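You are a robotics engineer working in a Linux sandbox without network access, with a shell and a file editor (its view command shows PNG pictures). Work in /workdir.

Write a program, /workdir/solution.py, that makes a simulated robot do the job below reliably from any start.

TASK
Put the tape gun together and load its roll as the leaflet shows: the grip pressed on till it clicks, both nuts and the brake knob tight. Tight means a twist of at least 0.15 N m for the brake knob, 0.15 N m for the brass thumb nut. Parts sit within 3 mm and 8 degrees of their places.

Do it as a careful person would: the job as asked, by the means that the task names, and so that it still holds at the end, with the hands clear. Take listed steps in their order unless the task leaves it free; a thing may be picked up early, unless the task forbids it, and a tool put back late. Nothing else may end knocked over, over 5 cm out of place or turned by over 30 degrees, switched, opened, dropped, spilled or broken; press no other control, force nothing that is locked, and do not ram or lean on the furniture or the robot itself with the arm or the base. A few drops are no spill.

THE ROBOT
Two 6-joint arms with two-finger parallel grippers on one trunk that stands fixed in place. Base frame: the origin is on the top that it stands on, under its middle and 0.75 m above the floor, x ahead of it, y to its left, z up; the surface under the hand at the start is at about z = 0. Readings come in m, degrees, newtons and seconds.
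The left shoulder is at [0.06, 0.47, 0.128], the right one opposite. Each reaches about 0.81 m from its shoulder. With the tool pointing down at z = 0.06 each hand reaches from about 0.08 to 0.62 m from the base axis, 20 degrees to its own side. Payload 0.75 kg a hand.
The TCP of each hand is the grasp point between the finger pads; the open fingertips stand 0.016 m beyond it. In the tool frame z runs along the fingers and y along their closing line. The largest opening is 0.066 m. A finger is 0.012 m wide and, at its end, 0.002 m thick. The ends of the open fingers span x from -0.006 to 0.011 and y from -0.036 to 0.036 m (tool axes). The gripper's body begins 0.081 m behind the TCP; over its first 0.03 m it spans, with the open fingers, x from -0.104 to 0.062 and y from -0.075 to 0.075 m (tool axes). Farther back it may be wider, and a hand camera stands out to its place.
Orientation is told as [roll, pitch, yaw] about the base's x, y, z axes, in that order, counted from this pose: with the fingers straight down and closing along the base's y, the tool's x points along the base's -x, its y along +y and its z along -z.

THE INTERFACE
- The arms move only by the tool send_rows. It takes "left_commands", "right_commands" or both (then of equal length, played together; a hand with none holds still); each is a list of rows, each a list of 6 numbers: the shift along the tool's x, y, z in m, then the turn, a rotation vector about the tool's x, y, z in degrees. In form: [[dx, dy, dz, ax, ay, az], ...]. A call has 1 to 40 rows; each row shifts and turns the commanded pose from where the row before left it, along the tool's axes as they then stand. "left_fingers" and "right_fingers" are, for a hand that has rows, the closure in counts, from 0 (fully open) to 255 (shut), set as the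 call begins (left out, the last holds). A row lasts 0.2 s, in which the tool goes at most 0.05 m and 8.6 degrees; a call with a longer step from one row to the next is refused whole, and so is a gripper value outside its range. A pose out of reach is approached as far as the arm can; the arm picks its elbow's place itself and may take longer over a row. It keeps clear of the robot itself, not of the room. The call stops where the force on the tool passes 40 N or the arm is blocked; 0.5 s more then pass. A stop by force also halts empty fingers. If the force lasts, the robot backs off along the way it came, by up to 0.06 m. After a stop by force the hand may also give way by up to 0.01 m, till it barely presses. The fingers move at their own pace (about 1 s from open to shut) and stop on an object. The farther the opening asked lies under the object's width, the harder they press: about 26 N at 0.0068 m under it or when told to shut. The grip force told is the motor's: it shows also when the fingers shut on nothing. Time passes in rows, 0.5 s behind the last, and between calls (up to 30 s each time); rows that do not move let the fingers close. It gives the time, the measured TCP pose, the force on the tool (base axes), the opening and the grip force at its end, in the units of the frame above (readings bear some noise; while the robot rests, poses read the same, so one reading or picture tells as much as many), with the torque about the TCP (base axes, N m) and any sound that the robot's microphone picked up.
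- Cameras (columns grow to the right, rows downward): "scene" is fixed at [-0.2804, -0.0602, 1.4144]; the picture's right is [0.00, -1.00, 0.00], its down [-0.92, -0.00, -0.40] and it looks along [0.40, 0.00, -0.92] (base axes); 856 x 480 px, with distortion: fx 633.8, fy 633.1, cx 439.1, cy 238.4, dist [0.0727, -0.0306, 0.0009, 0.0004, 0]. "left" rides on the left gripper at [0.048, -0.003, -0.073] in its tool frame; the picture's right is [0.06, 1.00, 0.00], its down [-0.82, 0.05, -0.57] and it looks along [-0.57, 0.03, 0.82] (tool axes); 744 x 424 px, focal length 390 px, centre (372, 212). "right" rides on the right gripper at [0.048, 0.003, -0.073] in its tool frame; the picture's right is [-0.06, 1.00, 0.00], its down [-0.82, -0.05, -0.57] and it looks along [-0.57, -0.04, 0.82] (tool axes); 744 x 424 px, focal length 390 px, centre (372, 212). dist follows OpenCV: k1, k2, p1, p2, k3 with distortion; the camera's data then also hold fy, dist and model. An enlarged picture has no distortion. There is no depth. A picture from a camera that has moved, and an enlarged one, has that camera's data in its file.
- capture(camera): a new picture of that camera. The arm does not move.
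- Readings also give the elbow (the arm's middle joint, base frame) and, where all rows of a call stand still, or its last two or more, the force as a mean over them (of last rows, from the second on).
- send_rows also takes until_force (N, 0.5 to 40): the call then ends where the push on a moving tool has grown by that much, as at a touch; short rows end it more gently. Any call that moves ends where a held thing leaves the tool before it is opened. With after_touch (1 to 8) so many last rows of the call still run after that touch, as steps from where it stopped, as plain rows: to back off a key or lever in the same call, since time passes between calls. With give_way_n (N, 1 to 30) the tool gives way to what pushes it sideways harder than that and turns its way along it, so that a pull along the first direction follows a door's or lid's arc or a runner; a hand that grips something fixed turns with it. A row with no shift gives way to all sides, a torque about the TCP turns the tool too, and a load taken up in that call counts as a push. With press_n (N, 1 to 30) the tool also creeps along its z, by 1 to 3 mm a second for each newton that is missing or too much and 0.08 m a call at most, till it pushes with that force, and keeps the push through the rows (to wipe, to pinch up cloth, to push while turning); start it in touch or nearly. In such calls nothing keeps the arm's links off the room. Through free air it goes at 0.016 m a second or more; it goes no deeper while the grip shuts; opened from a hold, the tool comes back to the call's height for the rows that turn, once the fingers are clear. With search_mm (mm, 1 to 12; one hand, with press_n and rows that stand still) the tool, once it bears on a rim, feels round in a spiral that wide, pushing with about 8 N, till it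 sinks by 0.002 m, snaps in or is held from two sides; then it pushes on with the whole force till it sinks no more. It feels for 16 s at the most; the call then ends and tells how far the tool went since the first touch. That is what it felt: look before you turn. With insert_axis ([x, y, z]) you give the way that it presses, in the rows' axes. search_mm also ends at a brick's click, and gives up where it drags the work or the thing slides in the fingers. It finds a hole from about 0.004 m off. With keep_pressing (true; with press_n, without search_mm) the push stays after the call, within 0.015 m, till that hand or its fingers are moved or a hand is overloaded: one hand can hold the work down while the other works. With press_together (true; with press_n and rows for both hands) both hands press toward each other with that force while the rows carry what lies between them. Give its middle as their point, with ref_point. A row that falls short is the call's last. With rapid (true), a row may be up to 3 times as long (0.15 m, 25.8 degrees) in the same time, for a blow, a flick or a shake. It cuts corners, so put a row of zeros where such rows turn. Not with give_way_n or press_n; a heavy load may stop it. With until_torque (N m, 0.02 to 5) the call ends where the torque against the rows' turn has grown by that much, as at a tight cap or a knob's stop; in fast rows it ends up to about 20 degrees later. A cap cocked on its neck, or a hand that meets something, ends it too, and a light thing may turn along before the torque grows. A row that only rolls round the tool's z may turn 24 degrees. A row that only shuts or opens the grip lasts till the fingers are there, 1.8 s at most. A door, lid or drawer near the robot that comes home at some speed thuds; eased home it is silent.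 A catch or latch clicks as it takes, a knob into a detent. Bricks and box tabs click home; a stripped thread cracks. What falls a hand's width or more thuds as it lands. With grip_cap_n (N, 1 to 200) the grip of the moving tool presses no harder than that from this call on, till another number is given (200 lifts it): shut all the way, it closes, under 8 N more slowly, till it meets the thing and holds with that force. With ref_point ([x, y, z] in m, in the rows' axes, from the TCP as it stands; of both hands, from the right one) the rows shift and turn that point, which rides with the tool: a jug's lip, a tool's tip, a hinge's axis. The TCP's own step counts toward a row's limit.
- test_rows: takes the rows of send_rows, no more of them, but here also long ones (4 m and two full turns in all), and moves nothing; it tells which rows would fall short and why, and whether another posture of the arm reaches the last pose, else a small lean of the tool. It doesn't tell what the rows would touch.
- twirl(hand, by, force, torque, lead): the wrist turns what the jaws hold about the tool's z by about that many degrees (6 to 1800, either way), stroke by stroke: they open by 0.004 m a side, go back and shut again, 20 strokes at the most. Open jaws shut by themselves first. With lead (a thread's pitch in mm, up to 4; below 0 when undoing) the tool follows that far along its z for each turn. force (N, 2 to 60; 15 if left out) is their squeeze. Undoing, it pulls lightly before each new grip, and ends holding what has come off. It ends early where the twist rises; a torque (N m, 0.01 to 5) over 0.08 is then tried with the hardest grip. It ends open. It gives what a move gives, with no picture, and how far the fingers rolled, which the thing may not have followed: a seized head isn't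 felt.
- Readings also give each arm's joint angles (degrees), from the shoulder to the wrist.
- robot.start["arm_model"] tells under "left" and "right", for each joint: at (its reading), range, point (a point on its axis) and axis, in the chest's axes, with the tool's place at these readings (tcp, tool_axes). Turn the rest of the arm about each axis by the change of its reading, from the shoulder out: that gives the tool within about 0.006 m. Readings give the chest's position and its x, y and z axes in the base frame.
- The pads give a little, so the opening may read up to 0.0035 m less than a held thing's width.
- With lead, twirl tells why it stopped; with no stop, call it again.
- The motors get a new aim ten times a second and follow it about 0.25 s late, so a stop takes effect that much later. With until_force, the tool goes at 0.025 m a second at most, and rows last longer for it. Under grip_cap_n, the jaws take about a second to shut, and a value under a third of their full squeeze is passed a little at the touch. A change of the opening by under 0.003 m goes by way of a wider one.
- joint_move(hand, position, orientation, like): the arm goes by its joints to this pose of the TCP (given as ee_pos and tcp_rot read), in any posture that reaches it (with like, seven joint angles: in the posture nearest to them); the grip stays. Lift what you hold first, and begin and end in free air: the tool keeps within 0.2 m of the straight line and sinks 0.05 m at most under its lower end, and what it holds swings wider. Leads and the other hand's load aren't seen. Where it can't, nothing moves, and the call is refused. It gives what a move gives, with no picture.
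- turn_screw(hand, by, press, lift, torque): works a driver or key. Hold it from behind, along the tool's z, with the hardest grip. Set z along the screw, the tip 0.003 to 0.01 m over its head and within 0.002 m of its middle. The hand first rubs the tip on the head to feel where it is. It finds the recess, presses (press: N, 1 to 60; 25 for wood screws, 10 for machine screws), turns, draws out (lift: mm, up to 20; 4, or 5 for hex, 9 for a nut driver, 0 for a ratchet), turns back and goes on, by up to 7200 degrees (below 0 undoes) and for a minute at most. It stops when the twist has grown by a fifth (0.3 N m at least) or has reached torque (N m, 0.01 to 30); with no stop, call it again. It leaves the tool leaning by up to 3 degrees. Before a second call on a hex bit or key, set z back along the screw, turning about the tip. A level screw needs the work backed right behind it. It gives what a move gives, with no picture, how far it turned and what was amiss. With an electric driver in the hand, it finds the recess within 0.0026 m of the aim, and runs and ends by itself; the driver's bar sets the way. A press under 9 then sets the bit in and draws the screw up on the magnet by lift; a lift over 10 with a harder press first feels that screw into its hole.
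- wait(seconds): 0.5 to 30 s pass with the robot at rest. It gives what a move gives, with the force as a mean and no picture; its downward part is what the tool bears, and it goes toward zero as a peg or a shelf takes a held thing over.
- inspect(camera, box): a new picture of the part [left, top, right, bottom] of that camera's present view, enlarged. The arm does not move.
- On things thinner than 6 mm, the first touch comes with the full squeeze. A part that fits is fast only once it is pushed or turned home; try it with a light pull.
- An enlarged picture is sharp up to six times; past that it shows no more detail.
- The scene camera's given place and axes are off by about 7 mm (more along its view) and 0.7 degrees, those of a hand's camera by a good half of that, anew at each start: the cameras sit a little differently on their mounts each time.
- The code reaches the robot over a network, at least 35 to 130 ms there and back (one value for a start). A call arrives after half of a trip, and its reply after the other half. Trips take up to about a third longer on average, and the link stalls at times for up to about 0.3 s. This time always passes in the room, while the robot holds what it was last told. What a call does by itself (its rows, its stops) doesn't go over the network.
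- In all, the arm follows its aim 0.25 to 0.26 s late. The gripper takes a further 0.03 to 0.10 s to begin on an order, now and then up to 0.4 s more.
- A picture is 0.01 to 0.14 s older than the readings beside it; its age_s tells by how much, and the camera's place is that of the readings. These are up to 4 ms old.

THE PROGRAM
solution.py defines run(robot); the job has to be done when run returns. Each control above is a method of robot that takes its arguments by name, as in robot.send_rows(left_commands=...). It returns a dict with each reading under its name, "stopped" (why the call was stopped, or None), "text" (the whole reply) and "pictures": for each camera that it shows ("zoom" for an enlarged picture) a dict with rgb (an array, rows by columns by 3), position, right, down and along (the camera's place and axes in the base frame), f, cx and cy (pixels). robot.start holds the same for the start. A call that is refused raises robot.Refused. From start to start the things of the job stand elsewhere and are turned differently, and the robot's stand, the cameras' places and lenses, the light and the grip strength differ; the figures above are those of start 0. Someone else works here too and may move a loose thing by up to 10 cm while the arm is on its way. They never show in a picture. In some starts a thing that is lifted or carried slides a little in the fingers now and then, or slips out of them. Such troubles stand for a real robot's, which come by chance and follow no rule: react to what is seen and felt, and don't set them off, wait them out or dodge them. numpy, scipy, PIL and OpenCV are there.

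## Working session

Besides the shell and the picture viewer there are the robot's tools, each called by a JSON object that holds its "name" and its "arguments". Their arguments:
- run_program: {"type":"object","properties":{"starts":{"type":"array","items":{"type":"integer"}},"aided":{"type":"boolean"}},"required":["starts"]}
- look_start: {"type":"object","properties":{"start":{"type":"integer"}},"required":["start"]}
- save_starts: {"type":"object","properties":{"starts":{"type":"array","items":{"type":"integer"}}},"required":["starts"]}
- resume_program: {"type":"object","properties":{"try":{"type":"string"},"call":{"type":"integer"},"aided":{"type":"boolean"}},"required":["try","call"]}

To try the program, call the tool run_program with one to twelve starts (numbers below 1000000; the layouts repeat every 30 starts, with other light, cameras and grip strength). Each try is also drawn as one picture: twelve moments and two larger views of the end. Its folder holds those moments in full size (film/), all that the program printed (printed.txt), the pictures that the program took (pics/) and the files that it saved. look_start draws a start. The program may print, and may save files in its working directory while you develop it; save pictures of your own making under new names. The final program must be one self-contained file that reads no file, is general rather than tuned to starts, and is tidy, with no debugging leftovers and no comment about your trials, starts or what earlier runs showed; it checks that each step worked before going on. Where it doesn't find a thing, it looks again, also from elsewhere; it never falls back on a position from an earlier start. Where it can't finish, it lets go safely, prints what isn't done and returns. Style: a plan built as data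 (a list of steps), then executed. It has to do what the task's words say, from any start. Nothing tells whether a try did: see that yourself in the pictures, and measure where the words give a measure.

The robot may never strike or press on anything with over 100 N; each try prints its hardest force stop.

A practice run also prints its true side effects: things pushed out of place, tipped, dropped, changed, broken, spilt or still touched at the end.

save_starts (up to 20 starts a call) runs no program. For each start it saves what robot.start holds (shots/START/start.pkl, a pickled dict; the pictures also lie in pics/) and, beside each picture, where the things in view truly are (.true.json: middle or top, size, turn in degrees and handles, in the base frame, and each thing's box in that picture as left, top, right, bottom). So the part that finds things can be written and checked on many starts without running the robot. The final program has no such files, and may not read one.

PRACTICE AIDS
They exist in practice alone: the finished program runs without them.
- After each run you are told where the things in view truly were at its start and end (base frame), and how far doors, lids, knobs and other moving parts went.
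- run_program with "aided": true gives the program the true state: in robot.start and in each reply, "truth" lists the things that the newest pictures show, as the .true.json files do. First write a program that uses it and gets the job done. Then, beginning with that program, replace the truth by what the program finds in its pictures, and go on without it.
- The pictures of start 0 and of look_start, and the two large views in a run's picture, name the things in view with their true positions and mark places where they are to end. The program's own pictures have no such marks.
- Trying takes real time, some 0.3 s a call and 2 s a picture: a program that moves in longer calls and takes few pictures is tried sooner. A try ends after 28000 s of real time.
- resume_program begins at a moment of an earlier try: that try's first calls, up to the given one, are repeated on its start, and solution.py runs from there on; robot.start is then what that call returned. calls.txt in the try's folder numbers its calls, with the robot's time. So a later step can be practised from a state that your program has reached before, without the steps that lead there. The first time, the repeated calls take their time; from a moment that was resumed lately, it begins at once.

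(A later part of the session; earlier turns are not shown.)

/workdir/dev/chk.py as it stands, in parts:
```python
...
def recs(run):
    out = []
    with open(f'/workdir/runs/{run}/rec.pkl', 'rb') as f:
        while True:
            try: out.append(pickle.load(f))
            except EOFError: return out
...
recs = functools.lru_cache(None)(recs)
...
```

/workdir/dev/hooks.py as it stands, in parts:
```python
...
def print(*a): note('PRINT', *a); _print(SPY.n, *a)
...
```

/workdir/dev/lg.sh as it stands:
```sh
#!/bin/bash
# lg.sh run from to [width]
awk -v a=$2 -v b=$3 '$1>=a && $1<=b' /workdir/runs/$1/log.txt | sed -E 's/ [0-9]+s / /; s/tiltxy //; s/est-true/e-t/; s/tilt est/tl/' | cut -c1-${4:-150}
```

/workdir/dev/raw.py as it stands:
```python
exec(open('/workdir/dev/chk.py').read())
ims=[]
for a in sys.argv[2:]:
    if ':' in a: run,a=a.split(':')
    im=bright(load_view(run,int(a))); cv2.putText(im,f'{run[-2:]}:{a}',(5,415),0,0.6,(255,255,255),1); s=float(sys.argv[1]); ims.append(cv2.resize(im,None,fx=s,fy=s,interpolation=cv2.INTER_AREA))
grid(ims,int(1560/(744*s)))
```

{"name": "run_program", "arguments": {"starts": [79,85,87,88,89,90,91,92,93,94,95,96], "aided": true}}

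```text
start 79: the program ran to its end; ended at 1675 s after 1109 calls; force stops 0; side effects: none; picture: runs/033_start79/film.png
truly, at the start (base frame, m): tape gun frame middle [0.259, -0.008, 0.048], turned -95.0 degrees; green brake washer middle [0.345, 0.203, 0.018], turned -88.0 degrees; orange roll hub middle [0.22, 0.208, 0.035], turned -88.0 degrees; brown tape roll middle [0.328, 0.327, 0.032], turned -88.0 degrees; white retaining disc middle [0.21, 0.338, 0.013], turned -88.0 degrees; black press roller middle [0.366, -0.189, 0.034], turned -93.0 degrees; white guide roller middle [0.363, -0.244, 0.034], turned -93.0 degrees; yellow tape wiper middle [0.35, -0.332, 0.034], turned -93.0 degrees; blue side bar middle [0.291, -0.204, 0.019], turned -93.0 degrees; brake knob middle [0.186, -0.275, 0.016], turned -93.0 degrees; brass thumb nut middle [0.194, -0.168, 0.015], turned -93.0 degrees; brass thumb nut middle [0.191, -0.218, 0.015], turned -93.0 degrees; red grip shell middle [0.245, -0.309, 0.016], turned -93.0 degrees; roller board middle [0.274, -0.258, 0.011], turned -93.0 degrees; gashed adapter box lid middle [0.586, 0.049, 0.048], turned to -0.0 degrees (shut 0.0, open 170.0); tape gun leaflet middle [0.562, -0.261, 0.133], turned -93.0 degrees
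truly, at the end (base frame, m): tape gun frame middle [0.256, -0.003, 0.048], turned -90.0 degrees; brown tape roll middle [0.31, 0.074, 0.035], turned -74.0 degrees; white retaining disc middle [0.31, 0.074, 0.066], turned -71.0 degrees; brake spring middle [0.31, 0.073, 0.077], turned -75.0 degrees; black press roller middle [0.201, 0.034, 0.03], turned -22.0 degrees; white guide roller middle [0.238, -0.001, 0.03], turned -22.0 degrees; yellow tape wiper middle [0.197, 0.089, 0.03], turned -90.0 degrees; blue side bar middle [0.211, 0.038, 0.06], turned -90.0 degrees; brake knob middle [0.31, 0.074, 0.091], turned -118.0 degrees; brass thumb nut middle [0.182, 0.078, 0.069], turned -96.0 degrees; brass thumb nut middle [0.238, -0.002, 0.069], turned -98.0 degrees; red grip shell middle [0.316, -0.061, 0.024], turned -89.0 degrees; reel board middle [0.271, 0.281, 0.012], turned -89.0 degrees; roller board middle [0.273, -0.259, 0.011], turned -93.0 degrees; packing tape roll middle [0.333, 0.502, 0.024], turned -77.0 degrees; free end of the full spare tape roll middle [0.074, 0.689, 0.234], turned to 0.0 degrees (shut -10.0, open 178.0)
truly, parts that move: gashed adapter box lid turns from 0 (shut) to 170 (open) degrees: -0 at the start, -0 to -0 on the way, -0 at the end; flat adapter box lid turns from 0 (shut) to 170 (open) degrees: -0 at the start, -0 to -0 on the way, -0 at the end; small flat box lid turns from 0 (shut) to 170 (open) degrees: -0 at the start, -0 to -0 on the way, -0 at the end; free end of the full spare tape roll turns from -10 (shut) to 178 (open) degrees: 0 at the start, 0 to 0 on the way, 0 at the end
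1103 done, t 1666 first nut twist 0.26 second nut twist 0.23 knob twist 0.24

start 85: the program ran to its end; ended at 1761 s after 1100 calls; force stops 0; side effects: none; picture: runs/033_start85/film.png
truly, at the start (base frame, m): tape gun frame middle [0.295, -0.009, 0.048], turned -87.0 degrees; green brake washer middle [0.319, 0.198, 0.018], turned -90.0 degrees; orange roll hub middle [0.194, 0.208, 0.035], turned -90.0 degrees; brown tape roll middle [0.307, 0.323, 0.032], turned -90.0 degrees; white retaining disc middle [0.189, 0.338, 0.013], turned -90.0 degrees; brake spring middle [0.186, -0.34, 0.014], turned -86.0 degrees; black press roller middle [0.35, -0.179, 0.034], turned -86.0 degrees; white guide roller middle [0.353, -0.234, 0.034], turned -86.0 degrees; yellow tape wiper middle [0.351, -0.324, 0.034], turned -86.0 degrees; blue side bar middle [0.277, -0.204, 0.019], turned -86.0 degrees; brake knob middle [0.181, -0.287, 0.016], turned -86.0 degrees; brass thumb nut middle [0.177, -0.18, 0.015], turned -86.0 degrees; brass thumb nut middle [0.18, -0.23, 0.015], turned -86.0 degrees; red grip shell middle [0.244, -0.313, 0.016], turned -86.0 degrees; roller board middle [0.267, -0.26, 0.011], turned -86.0 degrees; tape gun leaflet middle [0.555, -0.306, 0.133], turned -98.0 degrees
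truly, at the end (base frame, m): tape gun frame middle [0.301, -0.002, 0.048], turned -90.0 degrees; brown tape roll middle [0.355, 0.074, 0.035], turned -91.0 degrees; white retaining disc middle [0.354, 0.075, 0.066], turned -88.0 degrees; brake spring middle [0.354, 0.075, 0.077], turned -91.0 degrees; black press roller middle [0.244, 0.034, 0.03], turned -102.0 degrees; white guide roller middle [0.283, -0.001, 0.03], turned -102.0 degrees; yellow tape wiper middle [0.241, 0.09, 0.03], turned -90.0 degrees; blue side bar middle [0.255, 0.039, 0.06], turned -89.0 degrees; brake knob middle [0.354, 0.075, 0.091], turned -117.0 degrees; brass thumb nut middle [0.226, 0.079, 0.069], turned -169.0 degrees; brass thumb nut middle [0.283, -0.001, 0.069], turned -110.0 degrees; red grip shell middle [0.36, -0.06, 0.024], turned -90.0 degrees; reel board middle [0.25, 0.277, 0.012], turned -90.0 degrees; roller board middle [0.26, -0.266, 0.011], turned -87.0 degrees; packing tape roll middle [0.363, 0.513, 0.024], turned -93.0 degrees; free end of the full spare tape roll middle [0.074, 0.689, 0.234], turned to 0.0 degrees (shut -10.0, open 178.0)
truly, parts that move: gashed adapter box lid turns from 0 (shut) to 170 (open) degrees: -0 at the start, -0 to -0 on the way, -0 at the end; free end of the full spare tape roll turns from -10 (shut) to 178 (open) degrees: 0 at the start, 0 to 0 on the way, 0 at the end
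1094 done, t 1751 first nut twist 0.01 first nut twist 0.21 second nut twist 0.21 knob twist 0.21

start 87: the program ran to its end; ended at 1707 s after 1134 calls; force stops 1, the hardest at 40 N; side effects: none; picture: runs/033_start87/film.png
truly, at the start (base frame, m): tape gun frame middle [0.279, 0.002, 0.048], turned -103.0 degrees; green brake washer middle [0.349, 0.2, 0.018], turned -99.0 degrees; orange roll hub middle [0.228, 0.229, 0.035], turned -99.0 degrees; brown tape roll middle [0.356, 0.325, 0.032], turned -99.0 degrees; white retaining disc middle [0.242, 0.359, 0.013], turned -99.0 degrees; brake spring middle [0.2, -0.34, 0.014], turned -90.0 degrees; black press roller middle [0.373, -0.19, 0.034], turned -90.0 degrees; white guide roller middle [0.373, -0.245, 0.034], turned -90.0 degrees; yellow tape wiper middle [0.365, -0.334, 0.034], turned -90.0 degrees; blue side bar middle [0.299, -0.21, 0.019], turned -90.0 degrees; brake knob middle [0.198, -0.287, 0.016], turned -90.0 degrees; brass thumb nut middle [0.2, -0.18, 0.015], turned -90.0 degrees; brass thumb nut middle [0.2, -0.23, 0.015], turned -90.0 degrees; red grip shell middle [0.259, -0.317, 0.016], turned -90.0 degrees; roller board middle [0.285, -0.265, 0.011], turned -90.0 degrees; reel board middle [0.297, 0.284, 0.012], turned -99.0 degrees
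truly, at the end (base frame, m): tape gun frame middle [0.283, 0.006, 0.048], turned -97.0 degrees; brown tape roll middle [0.347, 0.076, 0.035], turned -106.0 degrees; white retaining disc middle [0.346, 0.076, 0.066], turned -91.0 degrees; brake spring middle [0.345, 0.076, 0.077], turned -84.0 degrees; black press roller middle [0.232, 0.05, 0.03], turned -23.0 degrees; yellow tape wiper middle [0.235, 0.105, 0.03], turned -97.0 degrees; blue side bar middle [0.242, 0.054, 0.06], turned -97.0 degrees; brake knob middle [0.346, 0.076, 0.091], turned -125.0 degrees; brass thumb nut middle [0.219, 0.096, 0.069], turned -100.0 degrees; brass thumb nut middle [0.265, 0.01, 0.069], turned -105.0 degrees; red grip shell middle [0.335, -0.059, 0.024], turned -97.0 degrees; roller board middle [0.282, -0.266, 0.011], turned -90.0 degrees; reel board middle [0.294, 0.286, 0.012], turned -99.0 degrees; packing tape roll middle [0.397, 0.511, 0.024], turned -89.0 degrees; tape gun leaflet middle [0.535, -0.356, 0.133], turned -94.0 degrees; free end of the packing tape roll middle [0.377, 0.57, 0.024], turned to 0.0 degrees (shut -10.0, open 178.0)
truly, parts that move: gashed adapter box lid turns from 0 (shut) to 170 (open) degrees: -0 at the start, -0 to -0 on the way, -0 at the end; flat adapter box lid turns from 0 (shut) to 170 (open) degrees: -0 at the start, -0 to -0 on the way, -0 at the end; small flat box lid turns from 0 (shut) to 170 (open) degrees: -0 at the start, -0 to -0 on the way, -0 at the end; free end of the packing tape roll turns from -10 (shut) to 178 (open) degrees: 0 at the start, 0 to 0 on the way, 0 at the end
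1131 done, t 1701 first nut twist 0.23 second nut twist 0.22 knob twist 0.25

start 88: the program ran to its end; ended at 1772 s after 1187 calls; force stops 0; side effects: none; picture: runs/033_start88/film.png
truly, at the start (base frame, m): tape gun frame middle [0.272, 0.021, 0.048], turned -88.0 degrees; green brake washer middle [0.325, 0.198, 0.018], turned -93.0 degrees; orange roll hub middle [0.201, 0.215, 0.035], turned -93.0 degrees; brown tape roll middle [0.319, 0.324, 0.032], turned -93.0 degrees; white retaining disc middle [0.202, 0.345, 0.013], turned -93.0 degrees; brake spring middle [0.193, -0.341, 0.014], turned -83.0 degrees; black press roller middle [0.347, -0.172, 0.034], turned -83.0 degrees; white guide roller middle [0.354, -0.226, 0.034], turned -83.0 degrees; yellow tape wiper middle [0.356, -0.316, 0.034], turned -83.0 degrees; blue side bar middle [0.276, -0.2, 0.019], turned -83.0 degrees; brake knob middle [0.185, -0.289, 0.016], turned -83.0 degrees; brass thumb nut middle [0.174, -0.182, 0.015], turned -83.0 degrees; brass thumb nut middle [0.18, -0.232, 0.015], turned -83.0 degrees; red grip shell middle [0.249, -0.311, 0.016], turned -83.0 degrees; roller board middle [0.269, -0.256, 0.011], turned -83.0 degrees; tape gun leaflet middle [0.532, -0.306, 0.133], turned -94.0 degrees
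truly, at the end (base frame, m): tape gun frame middle [0.265, 0.023, 0.048], turned -83.0 degrees; brown tape roll middle [0.311, 0.105, 0.035], turned -87.0 degrees; white retaining disc middle [0.31, 0.106, 0.066], turned -82.0 degrees; black press roller middle [0.206, 0.054, 0.03], turned -92.0 degrees; white guide roller middle [0.248, 0.023, 0.03], turned -90.0 degrees; yellow tape wiper middle [0.196, 0.109, 0.03], turned -83.0 degrees; blue side bar middle [0.215, 0.06, 0.06], turned -84.0 degrees; brake knob middle [0.31, 0.105, 0.091], turned -108.0 degrees; brass thumb nut middle [0.183, 0.096, 0.069], turned -104.0 degrees; brass thumb nut middle [0.247, 0.023, 0.069], turned -101.0 degrees; red grip shell middle [0.331, -0.028, 0.024], turned -83.0 degrees; reel board middle [0.261, 0.279, 0.012], turned -93.0 degrees; roller board middle [0.263, -0.263, 0.011], turned -84.0 degrees; packing tape roll middle [0.365, 0.5, 0.024], turned -96.0 degrees; tape gun leaflet middle [0.532, -0.306, 0.133], turned -94.0 degrees; small flat box lid middle [0.513, 0.43, 0.034], turned to -0.0 degrees (shut 0.0, open 170.0)
truly, parts that move: gashed adapter box lid turns from 0 (shut) to 170 (open) degrees: -0 at the start, -0 to -0 on the way, -0 at the end; small flat box lid turns from 0 (shut) to 170 (open) degrees: -0 at the start, -0 to -0 on the way, -0 at the end
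1184 done, t 1766 first nut twist 0.23 second nut twist 0.24 knob twist 0.24

start 89: the program ran to its end; ended at 1641 s after 1077 calls; force stops 0; side effects: none; picture: runs/033_start89/film.png
truly, at the start (base frame, m): tape gun frame middle [0.249, -0.005, 0.048], turned -85.0 degrees; green brake washer middle [0.317, 0.197, 0.018], turned -103.0 degrees; orange roll hub middle [0.197, 0.234, 0.035], turned -103.0 degrees; brown tape roll middle [0.332, 0.322, 0.032], turned -103.0 degrees; white retaining disc middle [0.22, 0.363, 0.013], turned -103.0 degrees; brake spring middle [0.195, -0.341, 0.014], turned -89.0 degrees; black press roller middle [0.365, -0.189, 0.034], turned -89.0 degrees; white guide roller middle [0.366, -0.244, 0.034], turned -89.0 degrees; yellow tape wiper middle [0.359, -0.333, 0.034], turned -89.0 degrees; blue side bar middle [0.292, -0.21, 0.019], turned -89.0 degrees; brake knob middle [0.192, -0.288, 0.016], turned -89.0 degrees; brass thumb nut middle [0.192, -0.181, 0.015], turned -89.0 degrees; brass thumb nut middle [0.193, -0.231, 0.015], turned -89.0 degrees; red grip shell middle [0.253, -0.317, 0.016], turned -89.0 degrees; roller board middle [0.278, -0.265, 0.011], turned -89.0 degrees; tape gun leaflet middle [0.523, -0.245, 0.133], turned -89.0 degrees
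truly, at the end (base frame, m): tape gun frame middle [0.251, -0.002, 0.048], turned -84.0 degrees; brown tape roll middle [0.297, 0.079, 0.035], turned -97.0 degrees; white retaining disc middle [0.297, 0.08, 0.066], turned -97.0 degrees; brake spring middle [0.296, 0.08, 0.077], turned -84.0 degrees; black press roller middle [0.191, 0.029, 0.03], turned -9.0 degrees; white guide roller middle [0.233, -0.002, 0.03], turned -8.0 degrees; yellow tape wiper middle [0.183, 0.084, 0.03], turned -84.0 degrees; blue side bar middle [0.202, 0.035, 0.06], turned -84.0 degrees; brake knob middle [0.297, 0.08, 0.091], turned -110.0 degrees; brass thumb nut middle [0.233, -0.002, 0.069], turned -104.0 degrees; brass thumb nut middle [0.169, 0.072, 0.069], turned -104.0 degrees; red grip shell middle [0.316, -0.054, 0.024], turned -84.0 degrees; reel board middle [0.267, 0.288, 0.012], turned -103.0 degrees; roller board middle [0.273, -0.27, 0.011], turned -90.0 degrees; packing tape roll middle [0.307, 0.511, 0.024], turned -98.0 degrees; free end of the full spare tape roll middle [0.074, 0.689, 0.234], turned to 0.0 degrees (shut -10.0, open 178.0)
truly, parts that move: free end of the full spare tape roll turns from -10 (shut) to 178 (open) degrees: 0 at the start, 0 to 0 on the way, 0 at the end
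1071 done, t 1632 first nut twist 0.20 second nut twist 0.23 knob twist 0.22

start 90: the program ran to its end; ended at 1637 s after 1074 calls; force stops 0; side effects: none; picture: runs/033_start90/film.png
truly, at the start (base frame, m): tape gun frame middle [0.26, 0.008, 0.048], turned -99.0 degrees; green brake washer middle [0.332, 0.205, 0.018], turned -98.0 degrees; orange roll hub middle [0.209, 0.232, 0.035], turned -98.0 degrees; brown tape roll middle [0.336, 0.33, 0.032], turned -98.0 degrees; white retaining disc middle [0.221, 0.361, 0.013], turned -98.0 degrees; brake spring middle [0.198, -0.328, 0.014], turned -91.0 degrees; black press roller middle [0.374, -0.182, 0.034], turned -91.0 degrees; white guide roller middle [0.373, -0.237, 0.034], turned -91.0 degrees; yellow tape wiper middle [0.363, -0.326, 0.034], turned -91.0 degrees; blue side bar middle [0.3, -0.2, 0.019], turned -91.0 degrees; brake knob middle [0.197, -0.275, 0.016], turned -91.0 degrees; brass thumb nut middle [0.201, -0.168, 0.015], turned -91.0 degrees; brass thumb nut middle [0.2, -0.218, 0.015], turned -91.0 degrees; red grip shell middle [0.257, -0.306, 0.016], turned -91.0 degrees; roller board middle [0.284, -0.255, 0.011], turned -91.0 degrees; gashed adapter box lid middle [0.586, 0.049, 0.048], turned to -0.0 degrees (shut 0.0, open 170.0)
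truly, at the end (base frame, m): tape gun frame middle [0.264, 0.006, 0.048], turned -93.0 degrees; brown tape roll middle [0.322, 0.08, 0.035], turned -85.0 degrees; white retaining disc middle [0.322, 0.08, 0.066], turned -86.0 degrees; brake spring middle [0.322, 0.08, 0.077], turned -78.0 degrees; black press roller middle [0.21, 0.046, 0.03], turned -20.0 degrees; white guide roller middle [0.246, 0.009, 0.03], turned -4.0 degrees; yellow tape wiper middle [0.21, 0.102, 0.03], turned -93.0 degrees; blue side bar middle [0.22, 0.05, 0.06], turned -93.0 degrees; brake knob middle [0.322, 0.08, 0.091], turned -118.0 degrees; brass thumb nut middle [0.194, 0.092, 0.069], turned -101.0 degrees; brass thumb nut middle [0.246, 0.009, 0.069], turned -97.0 degrees; red grip shell middle [0.32, -0.055, 0.024], turned -93.0 degrees; reel board middle [0.274, 0.291, 0.012], turned -97.0 degrees; roller board middle [0.276, -0.259, 0.011], turned -92.0 degrees; packing tape roll middle [0.29, 0.507, 0.024], turned -95.0 degrees; tape gun leaflet middle [0.546, -0.35, 0.133], turned -85.0 degrees
truly, parts that move: gashed adapter box lid turns from 0 (shut) to 170 (open) degrees: -0 at the start, -0 to -0 on the way, -0 at the end; flat adapter box lid turns from 0 (shut) to 170 (open) degrees: -0 at the start, -0 to -0 on the way, -0 at the end
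1071 done, t 1631 first nut twist 0.21 second nut twist 0.22 knob twist 0.21

start 91: the program ran to its end; ended at 1657 s after 1107 calls; force stops 0; side effects: none; picture: runs/033_start91/film.png
truly, at the start (base frame, m): tape gun frame middle [0.311, 0.014, 0.048], turned -87.0 degrees; green brake washer middle [0.37, 0.206, 0.018], turned -88.0 degrees; orange roll hub middle [0.245, 0.212, 0.035], turned -88.0 degrees; brown tape roll middle [0.353, 0.331, 0.032], turned -88.0 degrees; white retaining disc middle [0.235, 0.342, 0.013], turned -88.0 degrees; brake spring middle [0.2, -0.34, 0.014], turned -90.0 degrees; black press roller middle [0.373, -0.19, 0.034], turned -90.0 degrees; white guide roller middle [0.373, -0.245, 0.034], turned -90.0 degrees; yellow tape wiper middle [0.365, -0.334, 0.034], turned -90.0 degrees; blue side bar middle [0.299, -0.21, 0.019], turned -90.0 degrees; brake knob middle [0.198, -0.287, 0.016], turned -90.0 degrees; brass thumb nut middle [0.2, -0.18, 0.015], turned -90.0 degrees; brass thumb nut middle [0.2, -0.23, 0.015], turned -90.0 degrees; red grip shell middle [0.259, -0.317, 0.016], turned -90.0 degrees; roller board middle [0.285, -0.265, 0.011], turned -90.0 degrees; gashed adapter box lid middle [0.586, 0.049, 0.048], turned to -0.0 degrees (shut 0.0, open 170.0)
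truly, at the end (base frame, m): tape gun frame middle [0.315, 0.017, 0.048], turned -80.0 degrees; brown tape roll middle [0.354, 0.102, 0.035], turned -78.0 degrees; white retaining disc middle [0.354, 0.102, 0.066], turned -77.0 degrees; black press roller middle [0.253, 0.044, 0.03], turned -4.0 degrees; white guide roller middle [0.297, 0.016, 0.03], turned -4.0 degrees; yellow tape wiper middle [0.24, 0.097, 0.03], turned -80.0 degrees; blue side bar middle [0.262, 0.05, 0.06], turned -79.0 degrees; brake knob middle [0.354, 0.103, 0.091], turned -108.0 degrees; brass thumb nut middle [0.227, 0.084, 0.069], turned -103.0 degrees; brass thumb nut middle [0.297, 0.016, 0.069], turned -99.0 degrees; red grip shell middle [0.384, -0.029, 0.024], turned -79.0 degrees; reel board middle [0.3, 0.281, 0.012], turned -88.0 degrees; roller board middle [0.279, -0.269, 0.011], turned -90.0 degrees; packing tape roll middle [0.33, 0.496, 0.024], turned -72.0 degrees; tape gun leaflet middle [0.526, -0.344, 0.133], turned -88.0 degrees; small flat box lid middle [0.513, 0.43, 0.034], turned to -0.0 degrees (shut 0.0, open 170.0)
truly, parts that move: gashed adapter box lid turns from 0 (shut) to 170 (open) degrees: -0 at the start, -0 to -0 on the way, -0 at the end; flat adapter box lid turns from 0 (shut) to 170 (open) degrees: -0 at the start, -0 to -0 on the way, -0 at the end; small flat box lid turns from 0 (shut) to 170 (open) degrees: -0 at the start, -0 to -0 on the way, -0 at the end
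1101 done, t 1648 first nut twist 0.23 second nut twist 0.24 knob twist 0.28

start 92: the program ran to its end; ended at 1791 s after 1140 calls; force stops 0; side effects: none; picture: runs/033_start92/film.png
truly, at the start (base frame, m): tape gun frame middle [0.257, -0.009, 0.048], turned -93.0 degrees; green brake washer middle [0.338, 0.184, 0.018], turned -99.0 degrees; orange roll hub middle [0.216, 0.214, 0.035], turned -99.0 degrees; brown tape roll middle [0.345, 0.309, 0.032], turned -99.0 degrees; white retaining disc middle [0.231, 0.343, 0.013], turned -99.0 degrees; brake spring middle [0.2, -0.34, 0.014], turned -90.0 degrees; black press roller middle [0.373, -0.19, 0.034], turned -90.0 degrees; white guide roller middle [0.373, -0.245, 0.034], turned -90.0 degrees; yellow tape wiper middle [0.365, -0.334, 0.034], turned -90.0 degrees; blue side bar middle [0.299, -0.21, 0.019], turned -90.0 degrees; brake knob middle [0.198, -0.287, 0.016], turned -90.0 degrees; brass thumb nut middle [0.2, -0.18, 0.015], turned -90.0 degrees; brass thumb nut middle [0.2, -0.23, 0.015], turned -90.0 degrees; red grip shell middle [0.259, -0.317, 0.016], turned -90.0 degrees; roller board middle [0.285, -0.265, 0.011], turned -90.0 degrees; tape gun leaflet middle [0.535, -0.288, 0.133], turned -95.0 degrees
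truly, at the end (base frame, m): tape gun frame middle [0.26, -0.006, 0.048], turned -93.0 degrees; brown tape roll middle [0.318, 0.067, 0.035], turned -88.0 degrees; white retaining disc middle [0.317, 0.068, 0.066], turned -88.0 degrees; brake spring middle [0.317, 0.068, 0.077], turned -78.0 degrees; black press roller middle [0.206, 0.033, 0.03], turned -19.0 degrees; white guide roller middle [0.242, -0.003, 0.03], turned -4.0 degrees; yellow tape wiper middle [0.206, 0.089, 0.03], turned -92.0 degrees; blue side bar middle [0.216, 0.037, 0.06], turned -93.0 degrees; brake knob middle [0.317, 0.068, 0.091], turned -118.0 degrees; brass thumb nut middle [0.19, 0.079, 0.069], turned -96.0 degrees; brass thumb nut middle [0.242, -0.004, 0.069], turned -98.0 degrees; red grip shell middle [0.316, -0.067, 0.024], turned -93.0 degrees; reel board middle [0.282, 0.272, 0.012], turned -100.0 degrees; roller board middle [0.28, -0.268, 0.011], turned -90.0 degrees; packing tape roll middle [0.323, 0.519, 0.024], turned -86.0 degrees; free end of the packing tape roll middle [0.3, 0.576, 0.024], turned to 0.0 degrees (shut -10.0, open 178.0)
truly, parts that move: gashed adapter box lid turns from 0 (shut) to 170 (open) degrees: -0 at the start, -0 to -0 on the way, -0 at the end; flat adapter box lid turns from 0 (shut) to 170 (open) degrees: -0 at the start, -0 to -0 on the way, -0 at the end; small flat box lid turns from 0 (shut) to 170 (open) degrees: -0 at the start, -0 to -0 on the way, -0 at the end; free end of the packing tape roll turns from -10 (shut) to 178 (open) degrees: 0 at the start, 0 to 0 on the way, 0 at the end
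1137 done, t 1784 first nut twist 0.22 second nut twist 0.23 knob twist 0.24

start 93: the program ran to its end; ended at 2397 s after 1483 calls; force stops 0; side effects: none; picture: runs/033_start93/film.png
truly, at the start (base frame, m): tape gun frame middle [0.282, -0.012, 0.048], turned -84.0 degrees; green brake washer middle [0.35, 0.184, 0.018], turned -97.0 degrees; orange roll hub middle [0.227, 0.209, 0.035], turned -97.0 degrees; brown tape roll middle [0.352, 0.31, 0.032], turned -97.0 degrees; white retaining disc middle [0.236, 0.338, 0.013], turned -97.0 degrees; brake spring middle [0.196, -0.334, 0.014], turned -92.0 degrees; black press roller middle [0.375, -0.191, 0.034], turned -92.0 degrees; white guide roller middle [0.373, -0.246, 0.034], turned -92.0 degrees; yellow tape wiper middle [0.361, -0.335, 0.034], turned -92.0 degrees; blue side bar middle [0.3, -0.208, 0.019], turned -92.0 degrees; brake knob middle [0.196, -0.281, 0.016], turned -92.0 degrees; brass thumb nut middle [0.202, -0.174, 0.015], turned -92.0 degrees; brass thumb nut middle [0.2, -0.224, 0.015], turned -92.0 degrees; red grip shell middle [0.256, -0.313, 0.016], turned -92.0 degrees; roller board middle [0.284, -0.262, 0.011], turned -92.0 degrees; tape gun leaflet middle [0.557, -0.269, 0.133], turned -86.0 degrees
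truly, at the end (base frame, m): tape gun frame middle [0.282, -0.01, 0.048], turned -82.0 degrees; white retaining disc middle [0.267, 0.213, 0.02], turned -76.0 degrees; brake spring middle [0.191, -0.335, 0.014], turned -93.0 degrees; black press roller middle [0.221, 0.019, 0.03], turned -10.0 degrees; brake knob middle [0.192, -0.282, 0.016], turned -93.0 degrees; red grip shell middle [0.348, -0.06, 0.024], turned -82.0 degrees; roller board middle [0.28, -0.264, 0.011], turned -93.0 degrees; reel board middle [0.293, 0.268, 0.012], turned -97.0 degrees; packing tape roll middle [0.285, 0.51, 0.024], turned -77.0 degrees; free end of the full spare tape roll middle [0.074, 0.689, 0.234], turned to 0.0 degrees (shut -10.0, open 178.0); small flat box lid middle [0.513, 0.43, 0.034], turned to -0.0 degrees (shut 0.0, open 170.0); tape gun leaflet middle [0.557, -0.269, 0.133], turned -86.0 degrees; small flat box middle [0.517, 0.43, 0.017], turned -90.0 degrees; long box lid middle [0.596, 0.304, 0.079], turned to -0.0 degrees (shut 0.0, open 170.0); full spare tape roll middle [0.06, 0.75, 0.234], turned -90.0 degrees; long box middle [0.596, 0.307, 0.039], turned -95.0 degrees
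truly, parts that move: gashed adapter box lid turns from 0 (shut) to 170 (open) degrees: -0 at the start, -0 to -0 on the way, -0 at the end; flat adapter box lid turns from 0 (shut) to 170 (open) degrees: -0 at the start, -0 to -0 on the way, -0 at the end; long box lid turns from 0 (shut) to 170 (open) degrees: -0 at the start, -0 to -0 on the way, -0 at the end; small flat box lid turns from 0 (shut) to 170 (open) degrees: -0 at the start, -0 to -0 on the way, -0 at the end; free end of the full spare tape roll turns from -10 (shut) to 178 (open) degrees: 0 at the start, 0 to 0 on the way, 0 at the end
818 put the retaining disc on: the left arm was stopped: stopped in row 11 (left hand): the held thing left the tool; the commanded pose is now the measured one
913 put the retaining disc on: the disc is nowhere to be seen
1007 put the retaining disc on: the disc is nowhere to be seen
1101 put the retaining disc on: the disc is nowhere to be seen
1195 put the retaining disc on: the disc is nowhere to be seen
1289 put the retaining disc on: the disc is nowhere to be seen
1383 put the retaining disc on: the disc is nowhere to be seen
1477 put the retaining disc on: the disc is nowhere to be seen
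1477 GAVE UP at 16 put the retaining disc on

start 94: the program ran to its end; ended at 1842 s after 1188 calls; force stops 0; side effects: none; picture: runs/033_start94/film.png
truly, at the start (base frame, m): tape gun frame middle [0.258, 0.001, 0.048], turned -94.0 degrees; green brake washer middle [0.319, 0.195, 0.018], turned -100.0 degrees; orange roll hub middle [0.198, 0.227, 0.035], turned -100.0 degrees; brown tape roll middle [0.328, 0.321, 0.032], turned -100.0 degrees; white retaining disc middle [0.215, 0.356, 0.013], turned -100.0 degrees; brake spring middle [0.199, -0.329, 0.014], turned -93.0 degrees; black press roller middle [0.379, -0.188, 0.034], turned -93.0 degrees; white guide roller middle [0.377, -0.243, 0.034], turned -93.0 degrees; yellow tape wiper middle [0.364, -0.332, 0.034], turned -93.0 degrees; blue side bar middle [0.304, -0.204, 0.019], turned -93.0 degrees; brake knob middle [0.2, -0.276, 0.016], turned -93.0 degrees; brass thumb nut middle [0.207, -0.169, 0.015], turned -93.0 degrees; brass thumb nut middle [0.205, -0.219, 0.015], turned -93.0 degrees; red grip shell middle [0.259, -0.309, 0.016], turned -93.0 degrees; roller board middle [0.288, -0.258, 0.011], turned -93.0 degrees; gashed adapter box lid middle [0.586, 0.049, 0.048], turned to -0.0 degrees (shut 0.0, open 170.0)
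truly, at the end (base frame, m): tape gun frame middle [0.255, 0.0, 0.048], turned -86.0 degrees; brown tape roll middle [0.304, 0.081, 0.035], turned -96.0 degrees; white retaining disc middle [0.303, 0.081, 0.066], turned -95.0 degrees; black press roller middle [0.196, 0.033, 0.03], turned -15.0 degrees; white guide roller middle [0.237, 0.001, 0.03], turned 2.0 degrees; yellow tape wiper middle [0.19, 0.088, 0.03], turned -86.0 degrees; blue side bar middle [0.206, 0.038, 0.06], turned -86.0 degrees; brake knob middle [0.304, 0.081, 0.091], turned -113.0 degrees; brass thumb nut middle [0.176, 0.076, 0.069], turned -92.0 degrees; brass thumb nut middle [0.237, 0.001, 0.069], turned -95.0 degrees; red grip shell middle [0.318, -0.054, 0.024], turned -86.0 degrees; reel board middle [0.267, 0.282, 0.012], turned -100.0 degrees; roller board middle [0.282, -0.263, 0.011], turned -93.0 degrees; packing tape roll middle [0.345, 0.513, 0.024], turned -97.0 degrees; small flat box lid middle [0.513, 0.43, 0.034], turned to -0.0 degrees (shut 0.0, open 170.0); tape gun leaflet middle [0.565, -0.334, 0.133], turned -94.0 degrees
truly, parts that move: gashed adapter box lid turns from 0 (shut) to 170 (open) degrees: -0 at the start, -0 to -0 on the way, -0 at the end; flat adapter box lid turns from 0 (shut) to 170 (open) degrees: -0 at the start, -0 to -0 on the way, -0 at the end; small flat box lid turns from 0 (shut) to 170 (open) degrees: -0 at the start, -0 to -0 on the way, -0 at the end
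897 put the brake spring on: the spring is not where it was
913 put the brake spring on: the spring is not where it was
1185 done, t 1836 first nut twist 0.21 second nut twist 0.22 knob twist 0.21

start 95: the program ran to its end; ended at 1817 s after 1121 calls; force stops 0; side effects: none; picture: runs/033_start95/film.png
truly, at the start (base frame, m): tape gun frame middle [0.245, -0.007, 0.048], turned -96.0 degrees; green brake washer middle [0.341, 0.202, 0.018], turned -97.0 degrees; orange roll hub middle [0.218, 0.227, 0.035], turned -97.0 degrees; brown tape roll middle [0.343, 0.328, 0.032], turned -97.0 degrees; white retaining disc middle [0.228, 0.357, 0.013], turned -97.0 degrees; brake spring middle [0.202, -0.342, 0.014], turned -86.0 degrees; black press roller middle [0.363, -0.179, 0.034], turned -86.0 degrees; white guide roller middle [0.367, -0.234, 0.034], turned -86.0 degrees; yellow tape wiper middle [0.366, -0.324, 0.034], turned -86.0 degrees; blue side bar middle [0.291, -0.205, 0.019], turned -86.0 degrees; brake knob middle [0.196, -0.289, 0.016], turned -86.0 degrees; brass thumb nut middle [0.19, -0.183, 0.015], turned -86.0 degrees; brass thumb nut middle [0.194, -0.232, 0.015], turned -86.0 degrees; red grip shell middle [0.259, -0.315, 0.016], turned -86.0 degrees; reel board middle [0.286, 0.285, 0.012], turned -97.0 degrees; roller board middle [0.281, -0.261, 0.011], turned -86.0 degrees
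truly, at the end (base frame, m): tape gun frame middle [0.241, -0.008, 0.048], turned -92.0 degrees; brown tape roll middle [0.297, 0.067, 0.035], turned -84.0 degrees; white retaining disc middle [0.297, 0.067, 0.066], turned -84.0 degrees; brake spring middle [0.297, 0.067, 0.077], turned -75.0 degrees; black press roller middle [0.186, 0.031, 0.03], turned -101.0 degrees; white guide roller middle [0.223, -0.005, 0.03], turned -70.0 degrees; yellow tape wiper middle [0.185, 0.087, 0.03], turned -92.0 degrees; blue side bar middle [0.197, 0.035, 0.06], turned -92.0 degrees; brake knob middle [0.297, 0.068, 0.091], turned -117.0 degrees; brass thumb nut middle [0.169, 0.076, 0.069], turned -94.0 degrees; brass thumb nut middle [0.223, -0.005, 0.069], turned -98.0 degrees; red grip shell middle [0.298, -0.068, 0.024], turned -91.0 degrees; reel board middle [0.282, 0.289, 0.012], turned -97.0 degrees; roller board middle [0.276, -0.268, 0.011], turned -85.0 degrees; packing tape roll middle [0.391, 0.509, 0.024], turned -86.0 degrees; small flat box lid middle [0.513, 0.43, 0.034], turned to -0.0 degrees (shut 0.0, open 170.0)
truly, parts that move: flat adapter box lid turns from 0 (shut) to 170 (open) degrees: -0 at the start, -0 to -0 on the way, -0 at the end; small flat box lid turns from 0 (shut) to 170 (open) degrees: -0 at the start, -0 to -0 on the way, -0 at the end; gashed adapter box lid turns from 0 (shut) to 170 (open) degrees: -0 at the start, -0 to -0 on the way, -0 at the end
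1115 done, t 1807 first nut twist 0.24 second nut twist 0.22 knob twist 0.23

start 96: the program ran to its end; ended at 1827 s after 1207 calls; force stops 0; side effects: none; picture: runs/033_start96/film.png
truly, at the start (base frame, m): tape gun frame middle [0.298, 0.016, 0.048], turned -88.0 degrees; green brake washer middle [0.347, 0.196, 0.018], turned -91.0 degrees; orange roll hub middle [0.222, 0.209, 0.035], turned -91.0 degrees; brown tape roll middle [0.337, 0.321, 0.032], turned -91.0 degrees; white retaining disc middle [0.219, 0.339, 0.013], turned -91.0 degrees; brake spring middle [0.199, -0.33, 0.014], turned -92.0 degrees; black press roller middle [0.377, -0.187, 0.034], turned -92.0 degrees; white guide roller middle [0.375, -0.242, 0.034], turned -92.0 degrees; yellow tape wiper middle [0.364, -0.331, 0.034], turned -92.0 degrees; blue side bar middle [0.303, -0.204, 0.019], turned -92.0 degrees; brake knob middle [0.199, -0.277, 0.016], turned -92.0 degrees; brass thumb nut middle [0.205, -0.17, 0.015], turned -92.0 degrees; brass thumb nut middle [0.203, -0.22, 0.015], turned -92.0 degrees; red grip shell middle [0.259, -0.309, 0.016], turned -92.0 degrees; roller board middle [0.287, -0.258, 0.011], turned -92.0 degrees; tape gun leaflet middle [0.531, -0.251, 0.133], turned -92.0 degrees
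truly, at the end (base frame, m): tape gun frame middle [0.298, 0.018, 0.048], turned -82.0 degrees; brown tape roll middle [0.341, 0.1, 0.035], turned -84.0 degrees; white retaining disc middle [0.341, 0.102, 0.066], turned -80.0 degrees; black press roller middle [0.237, 0.047, 0.03], turned -11.0 degrees; white guide roller middle [0.28, 0.017, 0.03], turned -10.0 degrees; yellow tape wiper middle [0.227, 0.102, 0.03], turned -82.0 degrees; blue side bar middle [0.247, 0.054, 0.06], turned -82.0 degrees; brake knob middle [0.341, 0.102, 0.091], turned -108.0 degrees; brass thumb nut middle [0.213, 0.089, 0.069], turned -103.0 degrees; brass thumb nut middle [0.28, 0.018, 0.069], turned -105.0 degrees; red grip shell middle [0.364, -0.031, 0.024], turned -82.0 degrees; reel board middle [0.28, 0.276, 0.012], turned -92.0 degrees; packing tape roll middle [0.29, 0.489, 0.024], turned -86.0 degrees; roller board middle [0.278, -0.264, 0.011], turned -93.0 degrees; tape gun leaflet middle [0.531, -0.251, 0.133], turned -92.0 degrees; small flat box lid middle [0.513, 0.43, 0.034], turned to -0.0 degrees (shut 0.0, open 170.0)
truly, parts that move: gashed adapter box lid turns from 0 (shut) to 170 (open) degrees: -0 at the start, -0 to -0 on the way, -0 at the end; free end of the full spare tape roll turns from -10 (shut) to 178 (open) degrees: 0 at the start, 0 to 0 on the way, 0 at the end; flat adapter box lid turns from 0 (shut) to 170 (open) degrees: -0 at the start, -0 to -0 on the way, -0 at the end; small flat box lid turns from 0 (shut) to 170 (open) degrees: -0 at the start, -0 to -0 on the way, -0 at the end
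1201 done, t 1818 first nut twist 0.24 second nut twist 0.23 knob twist 0.21
```

```bash
cd /workdir; dev/lg.sh 033_start93 812 850 200 | grep -v " in None\| in frame" | cut -c1-180; python3 - <<'E'
exec(open('/workdir/dev/chk.py').read())
for r in recs('033_start93'):
    if 815<r[0]<900: print(r[0],[(np.round(t['centre'],3).tolist(),t.get('tilt'),t['foot_top_z']) for t in r[5] if 'disc' in t['name']])
E
grep -n -B8 -A6 "40 N\|force" runs/033_start87/log.txt | cut -c1-190 | head -40
```

```text
813 settle miss [0.6 -0.1 0.6] turn [0. 0.1 -0.3] push -5.8 aside [5.5 -3.4] w 36.0 F [1. -1.2 -1.1]
814 fingers 0.0 -> 22.8 32.6
815 lift 25 z 65.8 push -11.3
816 track left fits 1 disc 0.93/55
816 disc in left [3.9 0.1 20.1] [-0.4 -0.2] yaw -179.6 e-t [1.9 -0.2 0.8] tl 1.3 true 1 yaw -94.0
817 lift 59 z 141.3 push -7.9
818 ! send_rows stopped in row 11 (left hand): the held thing left the tool; the commanded pose is now the measured one []
818 PRINT put the retaining disc on: the left arm was stopped: stopped in row 11 (left hand): the held thing left the tool; the commanded pose is now the measured one
820 fingers 12.0 -> 12.0 0.1
821 lift 40 z 191.5 push -8.4
822 fingers 66.0 -> 65.7 0.1
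825 travel left [220. 360. 240.] yaw -0 floor 121 miss [0.4 -1.1 -0.8]
827 travel right [228.9 11.4 164.] yaw 0 floor 101 miss [-0.5 1.1 4.1]
828 track right fits 2 frame 1.00/59, grip 1.00/72, press roller 1.00/53, wiper 0.99/77, side bar 0.99/78, first nut 0.92/66, second nut 0.92/66, hub 0.97/23, roll 1.00/126
829 travel right [220. -360. 240.] yaw -0 floor 103 miss [-2.5 -3.6 4.9]
830 travel left [265.5 78.2 185.3] yaw -0 floor 120 miss [1.1 -3.9 3.9]
831 discover left disc False [0.19/16] 
831 discover left spring False [None] 
832 travel left [308.1 63.9 185.3] yaw -0 floor 120 miss [0.6 -1.2 7.2]
833 discover left disc False [None] 
833 discover left spring False [0.00/0] 
834 travel left [168.1 63.9 185.3] yaw -0 floor 120 miss [-1.6 2.3 16.7]
835 discover left disc False [None] 
835 discover left spring False [None] 
836 travel left [308.1 213.9 185.3] yaw -0 floor 101 miss [-0.8 -0.8 12.2]
837 discover left disc True 0.81/76 [267. 213. 15.5] e-t [0. 0. 10.5] tl 0.1 true 10 yaw -76.0
837 discover left spring False [0.00/0] 
838 travel left [215.2 209.6 76.7] yaw -0 floor 51 miss [-1. -1. 8.3]
839 discover left disc False [0.27/25] 
840 travel left [231.1 250.5 77.] yaw -50 floor 53 miss [0.4 0.3 6.2]
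841 discover left disc False [0.28/26] 
842 travel left [229.5 177.1 76.7] yaw 40 floor 52 miss [2.5 -3.4 2.8]
843 discover left disc False [0.29/27] 
844 travel left [220. 360. 240.] yaw -0 floor 52 miss [2. -1. 8.6]
845 travel right [305.3 -64.9 177.2] yaw -0 floor 101 miss [-1. -0.7 6.6]
846 discover right disc False [None] 
846 discover right spring False [None] 
847 travel right [220. -360. 240.] yaw -0 floor 101 miss [-4.2 -3. 2.6]
848 travel left [168.1 213.9 185.3] yaw -0 floor 52 miss [0.1 -2.3 5.3]
849 discover left disc False [0.06/5] 
849 discover left spring False [0.25/17] 
850 travel left [220. 360. 240.] yaw -0 floor 51 miss [-1.5 1.7 3.5]
816 [([0.234, 0.342, 0.051], 1, [0.045, 0.057])]
828 [([0.267, 0.213, 0.02], 10, [0.005, 0.035])]
837 [([0.267, 0.213, 0.02], 10, [0.005, 0.035])]
870 [([0.267, 0.213, 0.02], 10, [0.005, 0.035])]
873 [([0.267, 0.213, 0.02], 10, [0.005, 0.035])]
1028-1092 1637s knob in frame [-0. 0.1 83.9] tiltxy [0.2 -0.2] yaw 170.2 est-true [0.3 -0.5 0.9] tilt est 0.2 true 0 yaw 71.0
1029-1093 1642s roll -300 of -300 wrist -150 twist -0.02 F [1.8 -3.2 0.] w 44.9
1030-1093 1642s settle miss [-0.8 0.1 -0.3] turn [-0.1 0.2 -0.] push -13.1 aside [3.2 -1.4] w 44.9 F [1.8 -3.2 0.]
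1031-1093 1642s sink miss [-0.8 0.1 -0.3] turn [-0.1 0.2 -0.] push -13.1 aside [3.2 -1.4] w 44.9 F [1.8 -3.2 0.]
1032-1094 1643s fingers 0.0 -> 32.8 29.1
1033-1095 1648s ! send_rows stopped in row 23 (left hand): the torque grew by the amount asked; the commanded pose is now the measured one []
1034-1096 1649s roll 183 of 300 wrist 33 twist -0.12 F [-3.4 2.2 -8.3] w 32.8
1035-1098 1652s HOLD miss [-1. -0.6 -2.5] turn [-1. 0.3 3.] push 22.1 aside [-6.7 -7.8] w 10.5 F [0.7 -1.7 19.2]
1036:1099 1653s ! send_rows stopped in row 1 (right hand): the force on the tool passed its limit at 40 N (the readings are from after the stop); the commanded pose is now the measured one [
1037-1099 1653s fingers 45.0 -> 44.9 0.1
1038-1100 1653s track left fits 2 ~frame 1.00/11, grip 0.95/75, guide roller 1.00/16, press roller 0.97/38, wiper 1.00/17, side bar 0.96/32, roll 1.00/36, disc 1.00/31, knob 0.92/65
1039-1100 1653s frame in None [347.3 73.7 0.] tiltxy [0. 0.1] yaw -99.1 est-true [-0.1 -1.9 0.] tilt est 0.1 true 0 yaw -99.0
1040-1100 1653s knob in frame [-0. -0.1 83.3] tiltxy [-0. 0.3] yaw -12.2 est-true [0.3 -2.1 0.3] tilt est 0.3 true 0 yaw -111.0
1041-1101 1655s roll -60 of -60 wrist -28 twist 0.00 F [0.1 0.5 0.1] w 44.9
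1042-1107 1668s settle miss [-0.5 -0.2 -0.2] turn [-0.1 -0. -0.2] push -2.6 aside [1.1 0.3] w 44.9 F [0.1 -0.9 0.3]
```

```bash
cd /workdir && python3 dev/raw.py 0.68 033_start93:837 839 841 843 870 873; dev/lg.sh 033_start87 1095 1131 200 | grep -v " in None\| in frame\|track\|roll 3" | cut -c1-170;  grep -h HOLD runs/033_*/log.txt | sed 's/.*push/push/' | awk '{print $2, $NF}' | tr -d ']' | sort -k2 -n | awk '{printf "%s/%s ", $1,$2}'
```

```text
1095 ! send_rows stopped in row 23 (left hand): the torque grew by the amount asked; the commanded pose is now the measured one []
1096 roll 183 of 300 wrist 33 twist -0.12 F [-3.4 2.2 -8.3] w 32.8
1098 HOLD miss [-1. -0.6 -2.5] turn [-1. 0.3 3.] push 22.1 aside [-6.7 -7.8] w 10.5 F [0.7 -1.7 19.2]
1099 ! send_rows stopped in row 1 (right hand): the force on the tool passed its limit at 40 N (the readings are from after the stop); the commanded pose is now the measu
1099 fingers 45.0 -> 44.9 0.1
1101 roll -60 of -60 wrist -28 twist 0.00 F [0.1 0.5 0.1] w 44.9
1107 settle miss [-0.5 -0.2 -0.2] turn [-0.1 -0. -0.2] push -2.6 aside [1.1 0.3] w 44.9 F [0.1 -0.9 0.3]
1107 sink miss [-0.5 -0.2 -0.2] turn [-0.1 -0. -0.2] push -2.6 aside [1.1 0.3] w 44.9 F [0.1 -0.9 0.3]
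1108 fingers 0.0 -> 32.8 28.6
1114 SNUG knob net 0.25 friction 0.04
1116 fingers 44.8 -> 44.9 0.1
1117 lift 40 z 155.2 push -13.6
1118 fingers 66.0 -> 65.9 0.0
1120 fingers 22.5 -> 22.2 0.0
1121 lift 40 z 94.6 push -13.7
1122 fingers 66.0 -> 65.9 0.0
1123 STEP 20 look the tape gun over
1124 lift 24 z 130.5 push -13.3
1126 travel right [220. -360. 240.] yaw -0 floor 124 miss [-0.5 -0.4 3.5]
1128 travel left [237.6 27.6 181.3] yaw -0 floor 125 miss [0.1 -0.8 3.5]
1130 travel left [246.8 79. 176.1] yaw -50 floor 102 miss [-1.1 2.4 18.8]
1131 PRINT done, t 1701 first nut twist 0.23 second nut twist 0.22 knob twist 0.25
1131 CAL left [-0.43, -0.09, 0.53, -0.04, -1.76, -4.71, -0.04] [-1.53, -1.52, -0.59, -0.13, -0.45, -0.06]
1131 CAL right [-1.87, -0.49, -0.03, 3.37, 1.76, -0.36, 0.23] [0.27, -2.05, 1.37, 0.28, -0.13, 0.37]
21.3/13.3 10.2/14.6 22.7/15.4 17.8/15.5 20.7/15.6 27.6/15.7 23.6/15.8 22.6/15.9 23.3/16.1 27.0/16.1 24.3/16.4 22.6/16.6 10.3/16.8 26.5/16.8 21.4/16.9 23.2/16.9 12.4/17. 22.9/17. 26.9/17.1 13.2/17.2 26.9/17.2 23.0/17.3 21.1/17.4 12.5/17.5 22.4/17.6 11.5/17.7 21.1/17.7 17.0/17.9 26.3/18.1 14.6/18.4 21.0/18.4 21.5/18.4 26.2/18.4 16.0/18.5 21.3/18.5 12.8/18.6 15.3/18.8 20.0/18.8 20.7/18.8 15.6/19.1 24.1/19.1 14.2/19.2 22.1/19.2 11.2/19.3 14.2/19.3 14.8/19.3 12.8/19.5 14.3/19.5 16.9/19.5 14.0/19.7 16.1/19.7 12.1/19.9 21.6/19.9 14.9/20.1 15.7/20.2 14.3/20.3 25.9/20.3 15.1/20.4 15.6/20.4 16.0/20.4 11.4/20.5 13.0/20.6 19.5/20.6 14.8/21. 15.8/21. 13.4/21.1 21.8/21.1 23.6/21.6 15.1/21.8 15.7/23.1 24.3/23.1 
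```

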